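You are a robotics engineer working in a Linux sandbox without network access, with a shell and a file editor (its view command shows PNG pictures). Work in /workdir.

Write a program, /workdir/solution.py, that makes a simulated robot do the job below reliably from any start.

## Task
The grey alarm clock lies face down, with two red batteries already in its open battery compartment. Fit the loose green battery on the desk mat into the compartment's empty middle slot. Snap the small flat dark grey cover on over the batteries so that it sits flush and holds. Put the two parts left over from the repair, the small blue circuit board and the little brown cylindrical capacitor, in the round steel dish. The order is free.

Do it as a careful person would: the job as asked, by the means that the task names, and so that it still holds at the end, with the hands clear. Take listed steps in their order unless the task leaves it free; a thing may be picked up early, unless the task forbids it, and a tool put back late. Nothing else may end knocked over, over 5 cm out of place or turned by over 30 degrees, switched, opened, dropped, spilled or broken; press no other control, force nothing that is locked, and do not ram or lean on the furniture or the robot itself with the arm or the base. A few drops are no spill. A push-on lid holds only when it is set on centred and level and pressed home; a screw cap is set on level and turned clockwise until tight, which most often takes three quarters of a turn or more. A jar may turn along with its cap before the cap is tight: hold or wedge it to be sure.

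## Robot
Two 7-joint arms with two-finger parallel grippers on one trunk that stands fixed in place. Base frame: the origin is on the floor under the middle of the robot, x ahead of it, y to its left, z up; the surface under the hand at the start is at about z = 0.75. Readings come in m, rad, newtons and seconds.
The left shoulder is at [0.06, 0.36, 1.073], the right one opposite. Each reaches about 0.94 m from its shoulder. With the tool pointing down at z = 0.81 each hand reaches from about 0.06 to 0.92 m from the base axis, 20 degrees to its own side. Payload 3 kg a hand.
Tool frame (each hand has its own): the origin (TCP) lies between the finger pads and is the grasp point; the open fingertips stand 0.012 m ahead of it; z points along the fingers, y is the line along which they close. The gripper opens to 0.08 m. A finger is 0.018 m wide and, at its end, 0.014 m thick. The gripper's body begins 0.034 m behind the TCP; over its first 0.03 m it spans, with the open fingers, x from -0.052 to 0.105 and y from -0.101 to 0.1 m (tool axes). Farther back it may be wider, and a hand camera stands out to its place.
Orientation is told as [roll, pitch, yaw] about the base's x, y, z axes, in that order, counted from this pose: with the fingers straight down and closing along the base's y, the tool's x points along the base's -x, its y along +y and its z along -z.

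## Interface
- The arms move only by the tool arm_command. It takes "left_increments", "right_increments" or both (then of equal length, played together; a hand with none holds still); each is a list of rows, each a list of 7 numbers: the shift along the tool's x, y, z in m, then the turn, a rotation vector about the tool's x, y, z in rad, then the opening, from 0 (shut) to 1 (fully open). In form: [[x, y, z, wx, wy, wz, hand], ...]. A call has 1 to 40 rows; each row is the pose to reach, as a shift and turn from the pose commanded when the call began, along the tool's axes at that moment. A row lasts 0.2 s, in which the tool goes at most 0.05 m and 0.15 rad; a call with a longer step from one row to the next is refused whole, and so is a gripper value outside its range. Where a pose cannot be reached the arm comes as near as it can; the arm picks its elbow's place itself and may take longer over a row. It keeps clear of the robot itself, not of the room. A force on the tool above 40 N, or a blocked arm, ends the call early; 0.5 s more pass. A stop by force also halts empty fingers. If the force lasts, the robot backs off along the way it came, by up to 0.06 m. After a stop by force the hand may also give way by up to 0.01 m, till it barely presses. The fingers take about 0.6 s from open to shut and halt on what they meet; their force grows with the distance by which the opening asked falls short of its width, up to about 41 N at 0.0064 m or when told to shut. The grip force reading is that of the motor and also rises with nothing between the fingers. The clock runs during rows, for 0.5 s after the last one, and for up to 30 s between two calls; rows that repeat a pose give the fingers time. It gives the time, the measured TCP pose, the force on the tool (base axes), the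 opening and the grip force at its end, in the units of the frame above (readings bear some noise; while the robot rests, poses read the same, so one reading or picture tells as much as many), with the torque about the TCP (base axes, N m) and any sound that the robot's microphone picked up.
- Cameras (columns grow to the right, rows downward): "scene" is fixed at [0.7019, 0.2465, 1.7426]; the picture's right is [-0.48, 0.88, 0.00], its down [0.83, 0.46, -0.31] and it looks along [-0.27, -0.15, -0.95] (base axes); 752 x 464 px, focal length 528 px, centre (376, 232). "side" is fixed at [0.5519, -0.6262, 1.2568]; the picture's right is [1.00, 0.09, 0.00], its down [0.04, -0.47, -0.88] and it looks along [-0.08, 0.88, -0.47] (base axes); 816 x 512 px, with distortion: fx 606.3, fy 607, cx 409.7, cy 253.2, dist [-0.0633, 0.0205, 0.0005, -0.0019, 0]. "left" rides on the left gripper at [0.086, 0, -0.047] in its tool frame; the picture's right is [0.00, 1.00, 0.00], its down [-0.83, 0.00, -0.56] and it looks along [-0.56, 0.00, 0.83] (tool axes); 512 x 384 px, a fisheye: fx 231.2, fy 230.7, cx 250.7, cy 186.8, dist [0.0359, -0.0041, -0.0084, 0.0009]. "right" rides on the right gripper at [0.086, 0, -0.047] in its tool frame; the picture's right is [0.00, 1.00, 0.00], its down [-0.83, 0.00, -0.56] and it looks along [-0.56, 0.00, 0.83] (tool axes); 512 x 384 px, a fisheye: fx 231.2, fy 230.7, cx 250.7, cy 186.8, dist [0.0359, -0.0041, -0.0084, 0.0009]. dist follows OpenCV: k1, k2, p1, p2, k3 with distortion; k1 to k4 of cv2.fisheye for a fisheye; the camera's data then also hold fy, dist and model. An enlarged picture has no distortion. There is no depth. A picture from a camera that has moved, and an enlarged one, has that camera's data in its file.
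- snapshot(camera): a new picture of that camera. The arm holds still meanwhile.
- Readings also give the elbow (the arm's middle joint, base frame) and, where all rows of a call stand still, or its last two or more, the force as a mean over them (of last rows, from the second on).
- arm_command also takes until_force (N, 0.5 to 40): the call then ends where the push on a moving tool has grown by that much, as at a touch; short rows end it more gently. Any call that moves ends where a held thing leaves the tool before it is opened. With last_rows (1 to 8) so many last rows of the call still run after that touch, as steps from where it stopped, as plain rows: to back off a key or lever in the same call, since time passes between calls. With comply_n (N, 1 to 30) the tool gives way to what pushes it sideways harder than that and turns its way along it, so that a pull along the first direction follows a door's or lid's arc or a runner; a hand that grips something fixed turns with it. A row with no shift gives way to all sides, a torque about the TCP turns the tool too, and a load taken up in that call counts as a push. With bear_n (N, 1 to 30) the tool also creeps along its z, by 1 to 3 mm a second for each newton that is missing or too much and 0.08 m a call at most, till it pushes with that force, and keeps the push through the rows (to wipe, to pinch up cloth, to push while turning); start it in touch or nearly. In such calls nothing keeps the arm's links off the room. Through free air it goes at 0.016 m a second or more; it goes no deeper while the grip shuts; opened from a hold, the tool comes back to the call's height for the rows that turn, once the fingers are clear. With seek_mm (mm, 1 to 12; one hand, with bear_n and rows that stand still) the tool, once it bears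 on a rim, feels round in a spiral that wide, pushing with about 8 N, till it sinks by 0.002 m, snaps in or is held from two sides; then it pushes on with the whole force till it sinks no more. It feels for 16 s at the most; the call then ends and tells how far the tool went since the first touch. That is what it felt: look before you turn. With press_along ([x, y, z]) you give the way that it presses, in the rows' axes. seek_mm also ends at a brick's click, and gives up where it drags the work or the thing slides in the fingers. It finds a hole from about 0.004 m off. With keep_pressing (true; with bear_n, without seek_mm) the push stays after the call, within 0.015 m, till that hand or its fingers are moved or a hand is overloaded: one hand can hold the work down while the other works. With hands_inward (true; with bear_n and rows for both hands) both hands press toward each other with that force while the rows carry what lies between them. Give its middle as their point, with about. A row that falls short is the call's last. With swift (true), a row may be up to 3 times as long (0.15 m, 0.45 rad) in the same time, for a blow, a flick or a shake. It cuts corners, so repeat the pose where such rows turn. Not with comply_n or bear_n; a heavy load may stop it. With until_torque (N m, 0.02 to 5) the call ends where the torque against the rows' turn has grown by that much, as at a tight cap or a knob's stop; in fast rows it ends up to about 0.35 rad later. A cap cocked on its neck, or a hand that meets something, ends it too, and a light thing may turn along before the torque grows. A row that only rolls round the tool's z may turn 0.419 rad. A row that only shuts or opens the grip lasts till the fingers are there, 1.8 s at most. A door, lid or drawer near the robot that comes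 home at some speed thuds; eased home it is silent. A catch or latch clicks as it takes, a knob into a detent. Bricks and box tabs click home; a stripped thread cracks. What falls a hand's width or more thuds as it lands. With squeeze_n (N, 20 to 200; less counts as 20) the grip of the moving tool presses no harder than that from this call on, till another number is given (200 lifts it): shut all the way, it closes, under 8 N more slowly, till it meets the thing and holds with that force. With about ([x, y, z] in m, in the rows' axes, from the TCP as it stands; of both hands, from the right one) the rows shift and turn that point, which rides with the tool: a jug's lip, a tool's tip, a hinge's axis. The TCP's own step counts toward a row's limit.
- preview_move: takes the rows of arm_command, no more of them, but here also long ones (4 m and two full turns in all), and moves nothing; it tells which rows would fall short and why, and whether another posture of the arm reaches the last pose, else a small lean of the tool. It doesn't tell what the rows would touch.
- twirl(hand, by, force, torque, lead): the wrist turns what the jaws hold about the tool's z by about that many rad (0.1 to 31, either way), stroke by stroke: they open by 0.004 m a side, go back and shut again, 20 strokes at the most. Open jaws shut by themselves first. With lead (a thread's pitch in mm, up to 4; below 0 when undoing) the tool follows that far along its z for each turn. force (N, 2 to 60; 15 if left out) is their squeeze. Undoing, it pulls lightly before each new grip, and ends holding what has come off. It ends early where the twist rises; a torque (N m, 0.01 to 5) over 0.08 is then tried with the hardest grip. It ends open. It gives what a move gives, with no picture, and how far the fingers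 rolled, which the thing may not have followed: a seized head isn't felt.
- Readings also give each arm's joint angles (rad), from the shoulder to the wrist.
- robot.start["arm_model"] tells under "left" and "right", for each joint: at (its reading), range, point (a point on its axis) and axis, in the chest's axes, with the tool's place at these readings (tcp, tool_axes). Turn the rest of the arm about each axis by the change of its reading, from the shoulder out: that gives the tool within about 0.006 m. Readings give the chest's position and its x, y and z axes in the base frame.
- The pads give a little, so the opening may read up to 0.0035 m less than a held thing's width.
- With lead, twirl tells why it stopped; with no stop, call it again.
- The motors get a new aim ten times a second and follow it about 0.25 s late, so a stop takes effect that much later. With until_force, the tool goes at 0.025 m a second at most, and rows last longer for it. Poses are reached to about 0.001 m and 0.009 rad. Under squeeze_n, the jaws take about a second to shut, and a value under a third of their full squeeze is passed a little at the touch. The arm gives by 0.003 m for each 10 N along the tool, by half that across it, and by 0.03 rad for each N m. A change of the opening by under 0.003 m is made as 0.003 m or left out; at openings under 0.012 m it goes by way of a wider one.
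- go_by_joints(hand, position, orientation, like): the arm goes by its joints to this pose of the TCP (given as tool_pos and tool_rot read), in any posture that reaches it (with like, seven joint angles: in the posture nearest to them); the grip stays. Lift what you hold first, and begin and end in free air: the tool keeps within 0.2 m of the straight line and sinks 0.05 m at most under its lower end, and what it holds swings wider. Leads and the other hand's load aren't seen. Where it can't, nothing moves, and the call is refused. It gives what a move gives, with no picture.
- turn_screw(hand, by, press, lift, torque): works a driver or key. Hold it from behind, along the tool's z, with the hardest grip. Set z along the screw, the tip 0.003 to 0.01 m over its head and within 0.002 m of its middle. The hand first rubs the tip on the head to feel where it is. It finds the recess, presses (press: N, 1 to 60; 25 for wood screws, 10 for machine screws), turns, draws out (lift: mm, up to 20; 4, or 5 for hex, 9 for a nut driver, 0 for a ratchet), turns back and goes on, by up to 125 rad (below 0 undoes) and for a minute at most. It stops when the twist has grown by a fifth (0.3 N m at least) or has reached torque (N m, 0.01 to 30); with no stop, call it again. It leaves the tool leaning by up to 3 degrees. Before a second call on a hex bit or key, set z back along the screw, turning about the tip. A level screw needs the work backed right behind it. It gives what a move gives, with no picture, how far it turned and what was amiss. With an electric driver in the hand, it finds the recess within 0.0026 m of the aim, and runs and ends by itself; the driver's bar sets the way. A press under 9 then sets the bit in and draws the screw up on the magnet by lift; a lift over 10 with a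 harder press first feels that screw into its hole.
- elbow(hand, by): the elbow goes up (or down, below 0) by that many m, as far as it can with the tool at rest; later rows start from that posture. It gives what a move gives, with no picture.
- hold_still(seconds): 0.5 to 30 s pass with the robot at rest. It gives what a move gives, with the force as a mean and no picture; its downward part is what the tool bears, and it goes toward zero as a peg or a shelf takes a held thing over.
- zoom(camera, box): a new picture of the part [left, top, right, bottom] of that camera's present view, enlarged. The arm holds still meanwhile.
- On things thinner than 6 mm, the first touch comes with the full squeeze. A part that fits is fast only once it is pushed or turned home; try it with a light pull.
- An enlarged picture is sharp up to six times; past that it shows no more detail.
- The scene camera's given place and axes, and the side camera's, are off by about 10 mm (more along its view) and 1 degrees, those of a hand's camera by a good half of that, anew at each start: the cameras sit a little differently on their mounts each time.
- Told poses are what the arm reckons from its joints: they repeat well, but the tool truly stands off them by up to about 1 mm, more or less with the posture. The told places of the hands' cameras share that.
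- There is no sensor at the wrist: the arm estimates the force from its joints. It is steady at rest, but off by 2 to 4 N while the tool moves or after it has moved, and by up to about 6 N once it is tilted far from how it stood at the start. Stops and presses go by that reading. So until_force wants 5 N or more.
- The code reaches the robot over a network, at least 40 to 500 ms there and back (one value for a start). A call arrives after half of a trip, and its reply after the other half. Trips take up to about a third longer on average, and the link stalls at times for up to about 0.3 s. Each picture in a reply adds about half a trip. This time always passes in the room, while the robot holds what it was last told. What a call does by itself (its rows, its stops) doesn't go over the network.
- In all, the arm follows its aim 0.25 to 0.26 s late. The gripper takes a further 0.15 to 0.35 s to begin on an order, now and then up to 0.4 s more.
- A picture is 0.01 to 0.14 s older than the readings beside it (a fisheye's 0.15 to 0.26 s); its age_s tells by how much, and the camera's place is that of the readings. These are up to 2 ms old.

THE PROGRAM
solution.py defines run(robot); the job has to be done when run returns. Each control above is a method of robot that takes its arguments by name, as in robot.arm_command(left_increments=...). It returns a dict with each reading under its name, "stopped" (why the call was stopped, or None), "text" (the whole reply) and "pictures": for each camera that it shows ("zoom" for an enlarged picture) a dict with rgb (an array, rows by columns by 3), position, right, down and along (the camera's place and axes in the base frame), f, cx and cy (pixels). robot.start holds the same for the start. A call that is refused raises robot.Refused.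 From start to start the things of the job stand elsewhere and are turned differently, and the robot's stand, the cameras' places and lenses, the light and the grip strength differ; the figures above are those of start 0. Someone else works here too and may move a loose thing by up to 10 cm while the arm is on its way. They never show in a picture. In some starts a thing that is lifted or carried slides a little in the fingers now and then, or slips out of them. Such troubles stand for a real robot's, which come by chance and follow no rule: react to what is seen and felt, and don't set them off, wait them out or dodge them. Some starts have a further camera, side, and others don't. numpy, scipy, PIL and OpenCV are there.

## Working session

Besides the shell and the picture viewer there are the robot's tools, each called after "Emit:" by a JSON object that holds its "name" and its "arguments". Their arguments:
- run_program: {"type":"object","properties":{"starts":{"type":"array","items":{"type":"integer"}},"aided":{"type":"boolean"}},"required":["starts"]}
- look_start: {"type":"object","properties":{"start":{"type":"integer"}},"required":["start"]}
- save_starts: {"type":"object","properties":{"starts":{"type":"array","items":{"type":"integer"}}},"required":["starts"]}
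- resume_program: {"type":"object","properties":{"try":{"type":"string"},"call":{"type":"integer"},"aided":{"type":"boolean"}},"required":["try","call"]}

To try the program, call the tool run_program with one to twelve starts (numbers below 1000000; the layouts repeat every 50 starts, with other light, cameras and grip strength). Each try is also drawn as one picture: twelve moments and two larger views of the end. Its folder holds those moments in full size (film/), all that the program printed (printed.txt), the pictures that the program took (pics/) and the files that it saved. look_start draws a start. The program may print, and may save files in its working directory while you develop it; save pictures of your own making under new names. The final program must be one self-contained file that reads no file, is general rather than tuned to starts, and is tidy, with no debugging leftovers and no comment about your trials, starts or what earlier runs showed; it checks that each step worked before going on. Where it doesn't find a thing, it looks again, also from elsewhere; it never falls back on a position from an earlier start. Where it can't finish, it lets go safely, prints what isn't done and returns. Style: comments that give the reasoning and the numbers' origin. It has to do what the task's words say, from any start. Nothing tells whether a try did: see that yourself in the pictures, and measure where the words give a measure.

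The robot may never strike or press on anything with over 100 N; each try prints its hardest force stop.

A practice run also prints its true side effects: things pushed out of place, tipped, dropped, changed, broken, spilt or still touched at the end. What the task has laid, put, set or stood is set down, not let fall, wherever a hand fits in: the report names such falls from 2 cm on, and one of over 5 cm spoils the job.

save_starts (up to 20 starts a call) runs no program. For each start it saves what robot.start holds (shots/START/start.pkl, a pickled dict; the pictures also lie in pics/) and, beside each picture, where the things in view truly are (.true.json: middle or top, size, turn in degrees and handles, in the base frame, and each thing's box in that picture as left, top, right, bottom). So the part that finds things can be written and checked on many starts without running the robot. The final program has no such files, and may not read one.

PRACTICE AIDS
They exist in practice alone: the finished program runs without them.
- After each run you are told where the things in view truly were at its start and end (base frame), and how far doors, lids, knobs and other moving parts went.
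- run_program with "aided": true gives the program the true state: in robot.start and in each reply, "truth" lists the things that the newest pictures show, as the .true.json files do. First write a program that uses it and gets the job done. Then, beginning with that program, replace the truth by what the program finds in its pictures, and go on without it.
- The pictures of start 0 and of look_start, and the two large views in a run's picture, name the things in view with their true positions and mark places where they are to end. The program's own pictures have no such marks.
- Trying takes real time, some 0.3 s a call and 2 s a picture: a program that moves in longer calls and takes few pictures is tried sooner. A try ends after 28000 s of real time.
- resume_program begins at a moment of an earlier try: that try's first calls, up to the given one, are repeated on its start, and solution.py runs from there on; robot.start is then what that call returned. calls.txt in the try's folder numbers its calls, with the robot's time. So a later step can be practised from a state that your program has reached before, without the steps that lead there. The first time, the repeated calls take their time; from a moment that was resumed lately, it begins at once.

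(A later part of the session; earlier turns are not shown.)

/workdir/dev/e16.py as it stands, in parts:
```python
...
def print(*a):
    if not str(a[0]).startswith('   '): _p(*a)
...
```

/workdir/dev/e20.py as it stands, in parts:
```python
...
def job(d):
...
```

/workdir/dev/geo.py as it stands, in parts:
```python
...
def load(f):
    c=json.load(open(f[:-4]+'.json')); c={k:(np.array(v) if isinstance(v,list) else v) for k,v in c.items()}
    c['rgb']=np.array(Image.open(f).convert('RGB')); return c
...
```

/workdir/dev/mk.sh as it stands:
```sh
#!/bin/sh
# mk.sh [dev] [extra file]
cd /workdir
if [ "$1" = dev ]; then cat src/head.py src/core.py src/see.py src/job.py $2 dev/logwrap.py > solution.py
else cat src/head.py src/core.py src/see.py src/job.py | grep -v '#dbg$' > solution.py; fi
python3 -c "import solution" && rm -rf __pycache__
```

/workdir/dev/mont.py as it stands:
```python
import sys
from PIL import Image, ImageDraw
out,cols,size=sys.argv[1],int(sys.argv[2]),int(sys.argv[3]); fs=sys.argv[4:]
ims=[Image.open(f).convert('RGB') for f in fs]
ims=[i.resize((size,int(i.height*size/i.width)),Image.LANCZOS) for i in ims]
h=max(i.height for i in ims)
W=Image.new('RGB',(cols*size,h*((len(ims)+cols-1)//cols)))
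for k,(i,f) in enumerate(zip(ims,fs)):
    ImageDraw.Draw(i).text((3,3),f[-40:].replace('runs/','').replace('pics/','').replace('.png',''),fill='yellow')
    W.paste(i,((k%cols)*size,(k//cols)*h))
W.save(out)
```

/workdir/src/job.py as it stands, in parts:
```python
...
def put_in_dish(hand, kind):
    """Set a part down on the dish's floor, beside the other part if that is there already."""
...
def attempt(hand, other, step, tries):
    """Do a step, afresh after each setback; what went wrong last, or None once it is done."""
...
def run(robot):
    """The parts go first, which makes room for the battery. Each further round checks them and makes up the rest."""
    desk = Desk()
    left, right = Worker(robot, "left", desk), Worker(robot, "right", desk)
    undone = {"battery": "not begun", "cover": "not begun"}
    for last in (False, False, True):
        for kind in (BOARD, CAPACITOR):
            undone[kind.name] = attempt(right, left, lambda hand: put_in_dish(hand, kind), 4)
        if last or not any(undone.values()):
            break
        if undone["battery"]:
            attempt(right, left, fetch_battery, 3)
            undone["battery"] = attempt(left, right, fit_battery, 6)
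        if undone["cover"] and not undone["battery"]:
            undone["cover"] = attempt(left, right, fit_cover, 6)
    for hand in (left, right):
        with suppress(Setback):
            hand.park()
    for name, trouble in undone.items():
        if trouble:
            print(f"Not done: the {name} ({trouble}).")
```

```bash
cd /workdir && cat > dev/endcheck.py <<'EOF'
"""Sheet per run: the program's last close look at the cover (before the press) and the end frame round the clock."""
import sys, glob, json, numpy as np
from PIL import Image, ImageDraw
run = sys.argv[1]
ds = sorted(glob.glob(f'/workdir/runs/{run}_start*'))
S = 256
W = Image.new('RGB', (5 * S, 2 * S * ((len(ds) + 4) // 5)))
for k, d in enumerate(ds):
    js = sorted(glob.glob(d + '/pics/*_zoom.json'))
    last = None
    for j in js[::-1]:
        m = json.load(open(j))
        if m['position'][1] > 0.08 and m['position'][2] < 0.96:
            last = j; break
    im = Image.open(last[:-5] + '.png').convert('RGB')
    w, h = im.size
    im = im.crop((w // 6, h // 6, w * 5 // 6, h * 5 // 6)).resize((S, S), Image.LANCZOS)
    im = Image.fromarray(np.uint8(255 * (np.array(im) / 255) ** 0.7))
    ImageDraw.Draw(im).text((3, 3), d[-4:] + ' ' + last.split('/')[-1][:3], fill='yellow')
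    W.paste(im, ((k % 5) * S, (k // 5) * 2 * S))
    f = Image.open(sorted(glob.glob(d + '/film/*.png'))[-1]).convert('RGB')
    f = f.crop((290, 235, 440, 385)).resize((S, S), Image.LANCZOS)
    f = Image.fromarray(np.uint8(255 * (np.array(f) / 255) ** 0.7))
    W.paste(f, ((k % 5) * S, (k // 5) * 2 * S + S))
W.save('/workdir/tmp/end.png')
EOF
python3 dev/endcheck.py 050
```

```text
(no output)
```

View /workdir/tmp/end.png

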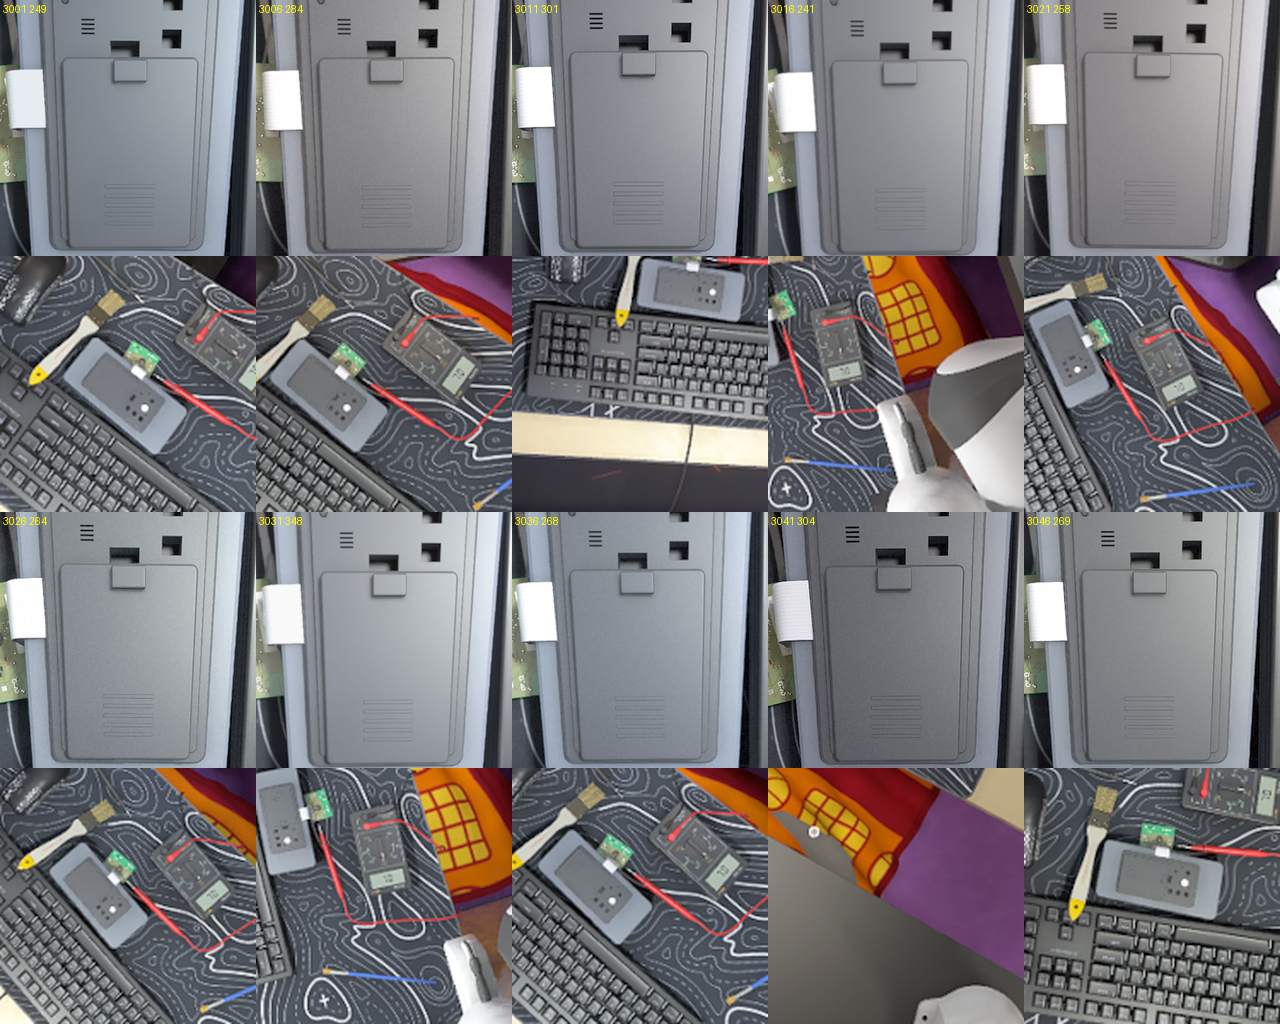

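```bash
cd /workdir && python3 dev/mont.py tmp/e2.png 2 640 $(ls runs/050_start3016/film/*.png | tail -1) $(ls runs/050_start3041/film/*.png | tail -1) && cat > dev/allpics.py <<'EOF'
"""Contact sheet of a try's zoom pictures, calibration views left out."""
import sys, glob, json, numpy as np
from PIL import Image, ImageDraw
d = '/workdir/runs/' + sys.argv[1]
fs = sorted(glob.glob(d + '/pics/*_zoom.png'))
lo = int(sys.argv[2]) if len(sys.argv) > 2 else 0
hi = int(sys.argv[3]) if len(sys.argv) > 3 else len(fs)
S = int(sys.argv[4]) if len(sys.argv) > 4 else 128
fs = fs[lo:hi]
C = 1280 // S
W = Image.new('RGB', (C * S, S * ((len(fs) + C - 1) // C)))
for k, f in enumerate(fs):
    im = Image.open(f).convert('RGB').resize((S, S), Image.LANCZOS)
    im = Image.fromarray(np.uint8(255 * (np.array(im) / 255) ** 0.8))
    ImageDraw.Draw(im).text((2, 2), f'{k + lo}', fill='yellow')
    W.paste(im, ((k % C) * S, (k // C) * S))
W.save(sys.argv[5] if len(sys.argv) > 5 else '/workdir/tmp/all.png')
EOF
python3 dev/allpics.py 050_start3031
```

```text
(no output)
```

View /workdir/tmp/e2.png

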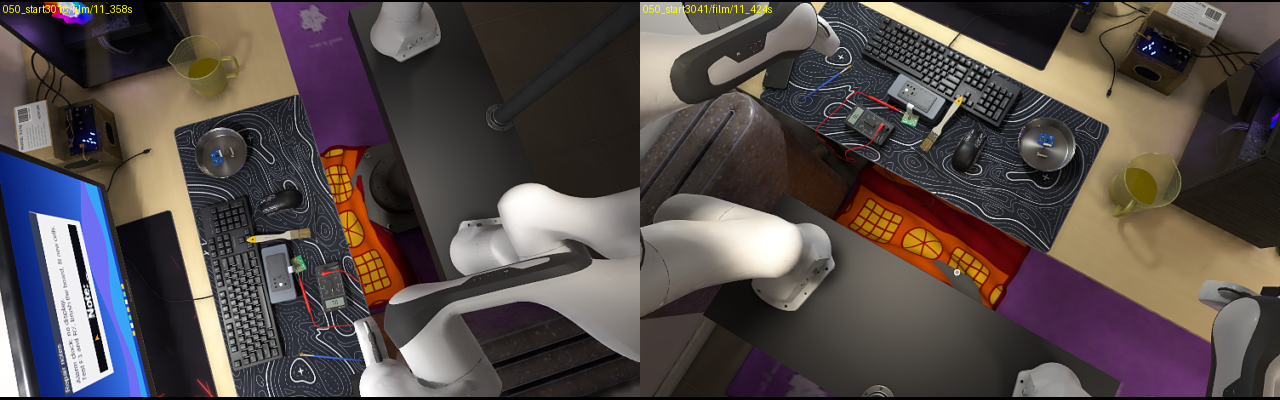

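View /workdir/tmp/all.png

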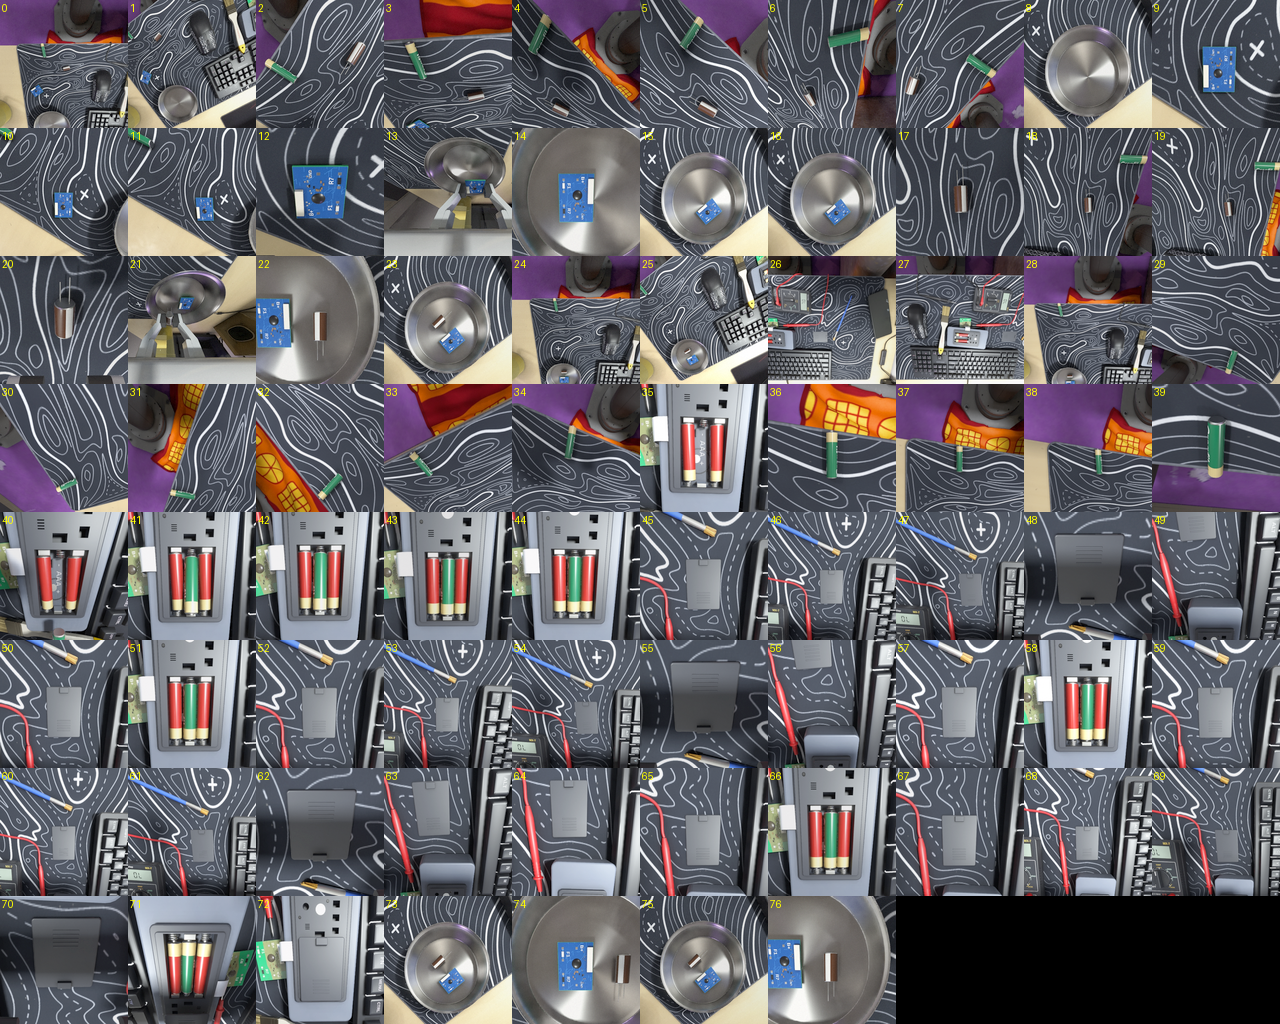

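```bash
cd /workdir && awk '$4=="zoom"{n++} n>=49 && n<=50' runs/050_start3031/calls.txt | head -20; echo ...; awk '$4=="zoom"{n++} n==56' runs/050_start3031/calls.txt; echo ...; awk '$4=="zoom"{n++} n==63' runs/050_start3031/calls.txt; echo ...; awk '$4=="zoom"{n++} n==71' runs/050_start3031/calls.txt; grep -n "def attempt" -A 18 src/job.py
```

```text
197 372.0 s zoom
198 379.7 s arm_command
199 382.5 s arm_command
200 383.6 s arm_command
201 385.7 s arm_command
202 387.1 s arm_command
203 388.5 s arm_command
204 393.4 s arm_command
205 395.3 s arm_command
206 395.7 s zoom
207 404.9 s arm_command
...
222 429.3 s zoom
223 437.2 s arm_command
224 439.8 s arm_command
225 440.9 s arm_command
226 442.2 s arm_command
227 443.5 s arm_command
228 444.8 s arm_command
229 449.7 s arm_command
230 451.6 s arm_command
...
251 490.3 s zoom
252 498.0 s arm_command
253 500.3 s arm_command
254 501.6 s arm_command
255 503.6 s arm_command
256 505.1 s arm_command
257 506.6 s arm_command
258 507.9 s arm_command
259 512.9 s arm_command
260 514.5 s arm_command
...
278 549.7 s zoom
279 557.4 s arm_command
280 559.8 s arm_command
281 561.1 s arm_command
282 563.0 s arm_command
283 564.5 s arm_command
284 566.1 s arm_command
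285 567.1 s arm_command
286 568.2 s arm_command
287 569.3 s arm_command
288 570.3 s arm_command
289 571.5 s arm_command
290 572.6 s arm_command
611:def attempt(hand, other, step, tries):
612-    """Do a step, afresh after each setback; what went wrong last, or None once it is done."""
613-    for _ in range(tries):
614-        try:
615-            other.park()
616-            if not hand.ready:
617-                hand.prepare()
618-            step(hand)
619-            return None
620-        except (Setback, ValueError, cv2.error) as setback:    # the latter two: a picture that makes no sense
621-            trouble = str(setback)
622-            print('SETBACK', type(setback).__name__[:3], trouble[:90])  #dbg
623-        with suppress(Setback):
624-            hand.let_go()
625-    return trouble
626-
627-
628-def run(robot):
629-    """The parts go first, which makes room for the battery. Each further round checks them and makes up the rest."""
```

```bash
cd /workdir && cat > solution.py <<'EOF'
def run(robot):
    s = robot.start
    print(s.get("stopped"), s.get("heard"), s["left_tool_pos"], s["left_width"], s["left_gripper_force"])
EOF
```

```text
(no output)
```

Emit:
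{"name": "resume_program", "arguments": {"try": "050_start3031", "call": 202}}

```text
start 3031: the program ran to its end; ended at 387 s after 0 calls; force stops 0; side effects: none; picture: runs/051_start3031/film.png
truly, at the start (base frame, m): small battery middle [0.423, -0.204, 0.758], turned -172.0 degrees; centre clock battery slot top [0.603, 0.175, 0.779], turned -95.0 degrees; alarm clock middle [0.605, 0.196, 0.772], turned -95.0 degrees; salvaged circuit board middle [0.564, -0.241, 0.757], turned 123.0 degrees; steel parts dish middle [0.711, -0.182, 0.774], turned 89.0 degrees; capacitor middle [0.483, -0.132, 0.759], turned 103.0 degrees; test lead plug middle [0.485, 0.226, 0.787], turned -5.0 degrees; test lead plug middle [0.486, 0.24, 0.787], turned -5.0 degrees; menu mouse button middle [0.585, -0.006, 0.775], slid to -0.0 (shut 0.0, open 0.001); scroll wheel middle [0.581, 0.01, 0.777], turned to -0.0 degrees (shut 0.0, open 360.0); computer mouse middle [0.547, 0.011, 0.773], turned -91.0 degrees; range dial middle [0.481, 0.275, 0.783], turned to 135.0 degrees (shut 0.0, open 270.0); ribbon cable middle [0.567, 0.196, 0.777], its own corners [[0.564, 0.204, 0.762], [0.564, 0.187, 0.762], [0.577, 0.187, 0.788], [0.578, 0.204, 0.788]], 53% lying open; small battery middle [0.591, 0.177, 0.785], turned -92.0 degrees; keypad enter key middle [0.668, -0.013, 0.782], slid to -0.0 (shut 0.0, open 0.004); main mouse button middle [0.586, 0.026, 0.775], slid to -0.0 (shut 0.0, open 0.001)
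truly, at the end (base frame, m): small battery middle [0.606, 0.175, 0.784], turned -95.0 degrees; centre clock battery slot top [0.606, 0.175, 0.779], turned -95.0 degrees; alarm clock middle [0.607, 0.196, 0.772], turned -95.0 degrees; salvaged circuit board middle [0.728, -0.183, 0.771], turned 90.0 degrees; steel parts dish middle [0.711, -0.182, 0.774], turned 89.0 degrees; capacitor middle [0.684, -0.172, 0.773], turned -89.0 degrees; battery cover middle [0.599, 0.37, 0.755], turned -90.0 degrees; sys key middle [0.67, 0.37, 0.782], slid to -0.0 (shut 0.0, open 0.004); alt key middle [0.669, 0.347, 0.782], slid to -0.0 (shut 0.0, open 0.004); ctrl key middle [0.671, 0.394, 0.782], slid to -0.0 (shut 0.0, open 0.004); z key middle [0.689, 0.353, 0.782], slid to -0.0 (shut 0.0, open 0.004); shift key middle [0.69, 0.384, 0.782], slid to -0.0 (shut 0.0, open 0.004); x key middle [0.688, 0.334, 0.782], slid to -0.0 (shut 0.0, open 0.004); c key middle [0.688, 0.315, 0.782], slid to -0.0 (shut 0.0, open 0.004); test probe middle [0.557, 0.271, 0.759], turned -88.0 degrees; a key middle [0.708, 0.362, 0.782], slid to -0.0 (shut 0.0, open 0.004)
truly, parts that move: menu mouse button slides from 0 (shut) to 1 (open) mm: -0 at the start, -0 to -0 on the way, -0 at the end; scroll wheel turns from 0 (shut) to 360 (open) degrees: -0 at the start, -0 to -0 on the way, -0 at the end; range dial turns from 0 (shut) to 270 (open) degrees: 135 at the start, 135 to 135 on the way, 135 at the end; keypad enter key slides from 0 (shut) to 4 (open) mm: -0 at the start, -0 to -0 on the way, -0 at the end; main mouse button slides from 0 (shut) to 1 (open) mm: -0 at the start, -0 to -0 on the way, -0 at the end; keypad period key slides from 0 (shut) to 4 (open) mm: -0 at the start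, -0 to -0 on the way, -0 at the end; monitor power button slides from 0 (shut) to 2 (open) mm: -0 at the start, -0 to -0 on the way, -0 at the end; keypad plus key slides from 0 (shut) to 4 (open) mm: -0 at the start, -0 to -0 on the way, -0 at the end
stopped in row 3 (left hand): the held thing left the tool; the commanded pose is now the measured one None [0.5996, 0.3691, 0.808] 0.0 0.2
```

```bash
cd /workdir && cp tmp/sol_050.py solution.py && md5sum solution.py && cat runs/051*/printed.txt
```

```text
d63be2da2b1a0a32abf50197c420451a  solution.py
stopped in row 3 (left hand): the held thing left the tool; the commanded pose is now the measured one None [0.5996, 0.3691, 0.808] 0.0 0.2
```

```bash
cd /workdir && md5sum solution.py tmp/sol_050.py && python3 - <<'EOF'
p='src/job.py'
s=open(p).read()
old="""            print('SETBACK', type(setback).__name__[:3], trouble[:90])  #dbg
"""
new="""            print('SETBACK', type(setback).__name__[:3], trouble[:90])  #dbg
        print(f"Setback with the {name}: {trouble}")
"""
assert old in s
s=s.replace(old,new)
s=s.replace("def attempt(hand, other, step, tries):","def attempt(name, hand, other, step, tries):")
s=s.replace("attempt(right, left, lambda hand: put_in_dish(hand, kind), 4)","attempt(kind.name, right, left, lambda hand: put_in_dish(hand, kind), 4)")
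s=s.replace("attempt(right, left, fetch_battery, 3)",'attempt("battery", right, left, fetch_battery, 3)')
s=s.replace("attempt(left, right, fit_battery, 6)",'attempt("battery", left, right, fit_battery, 6)')
s=s.replace("attempt(left, right, fit_cover, 6)",'attempt("cover", left, right, fit_cover, 6)')
open(p,'w').write(s)
EOF
sed -n '/^def attempt/,$p' src/job.py; grep -n "attempt(" dev/*.py | head
```

```text
d63be2da2b1a0a32abf50197c420451a  solution.py
d63be2da2b1a0a32abf50197c420451a  tmp/sol_050.py
def attempt(name, hand, other, step, tries):
    """Do a step, afresh after each setback; what went wrong last, or None once it is done."""
    for _ in range(tries):
        try:
            other.park()
            if not hand.ready:
                hand.prepare()
            step(hand)
            return None
        except (Setback, ValueError, cv2.error) as setback:    # the latter two: a picture that makes no sense
            trouble = str(setback)
            print('SETBACK', type(setback).__name__[:3], trouble[:90])  #dbg
        print(f"Setback with the {name}: {trouble}")
        with suppress(Setback):
            hand.let_go()
    return trouble


def run(robot):
    """The parts go first, which makes room for the battery. Each further round checks them and makes up the rest."""
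    desk = Desk()
    left, right = Worker(robot, "left", desk), Worker(robot, "right", desk)
    undone = {"battery": "not begun", "cover": "not begun"}
    for last in (False, False, True):
        for kind in (BOARD, CAPACITOR):
            undone[kind.name] = attempt(kind.name, right, left, lambda hand: put_in_dish(hand, kind), 4)
        if last or not any(undone.values()):
            break
        if undone["battery"]:
            attempt("battery", right, left, fetch_battery, 3)
            undone["battery"] = attempt("battery", left, right, fit_battery, 6)
        if undone["cover"] and not undone["battery"]:
            undone["cover"] = attempt("cover", left, right, fit_cover, 6)
    for hand in (left, right):
        with suppress(Setback):
            hand.park()
    for name, trouble in undone.items():
        if trouble:
            print(f"Not done: the {name} ({trouble}).")
dev/x_lean.py:28:    print(attempt(left, right, step, 12))
dev/x_slide.py:5:    print(attempt(right, left, lambda hand: put_in_dish(hand, BOARD), 4))
dev/x_slide.py:15:        print('Not done', attempt(right, left, lambda hand: put_in_dish(hand, CAPACITOR), 4))
dev/x_t2.py:6:        print('RESULT', attempt(right, left, lambda hand: put_in_dish(hand, kind, offset), 3))
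```

```bash
cd /workdir && dev/mk.sh && awk 'length>120' solution.py | wc -l && python3 -c "import ast;ast.parse(open('solution.py').read())" && diff tmp/sol_050.py solution.py; cp solution.py tmp/sol_052.py; md5sum solution.py
```

```text
0
1248c1248
< def attempt(hand, other, step, tries):
---
> def attempt(name, hand, other, step, tries):
1258a1259
>         print(f"Setback with the {name}: {trouble}")
1271c1272
<             undone[kind.name] = attempt(right, left, lambda hand: put_in_dish(hand, kind), 4)
---
>             undone[kind.name] = attempt(kind.name, right, left, lambda hand: put_in_dish(hand, kind), 4)
1275,1276c1276,1277
<             attempt(right, left, fetch_battery, 3)
<             undone["battery"] = attempt(left, right, fit_battery, 6)
---
>             attempt("battery", right, left, fetch_battery, 3)
>             undone["battery"] = attempt("battery", left, right, fit_battery, 6)
1278c1279
<             undone["cover"] = attempt(left, right, fit_cover, 6)
---
>             undone["cover"] = attempt("cover", left, right, fit_cover, 6)
10209963d25733ca0cde1df7f4631781  solution.py
```

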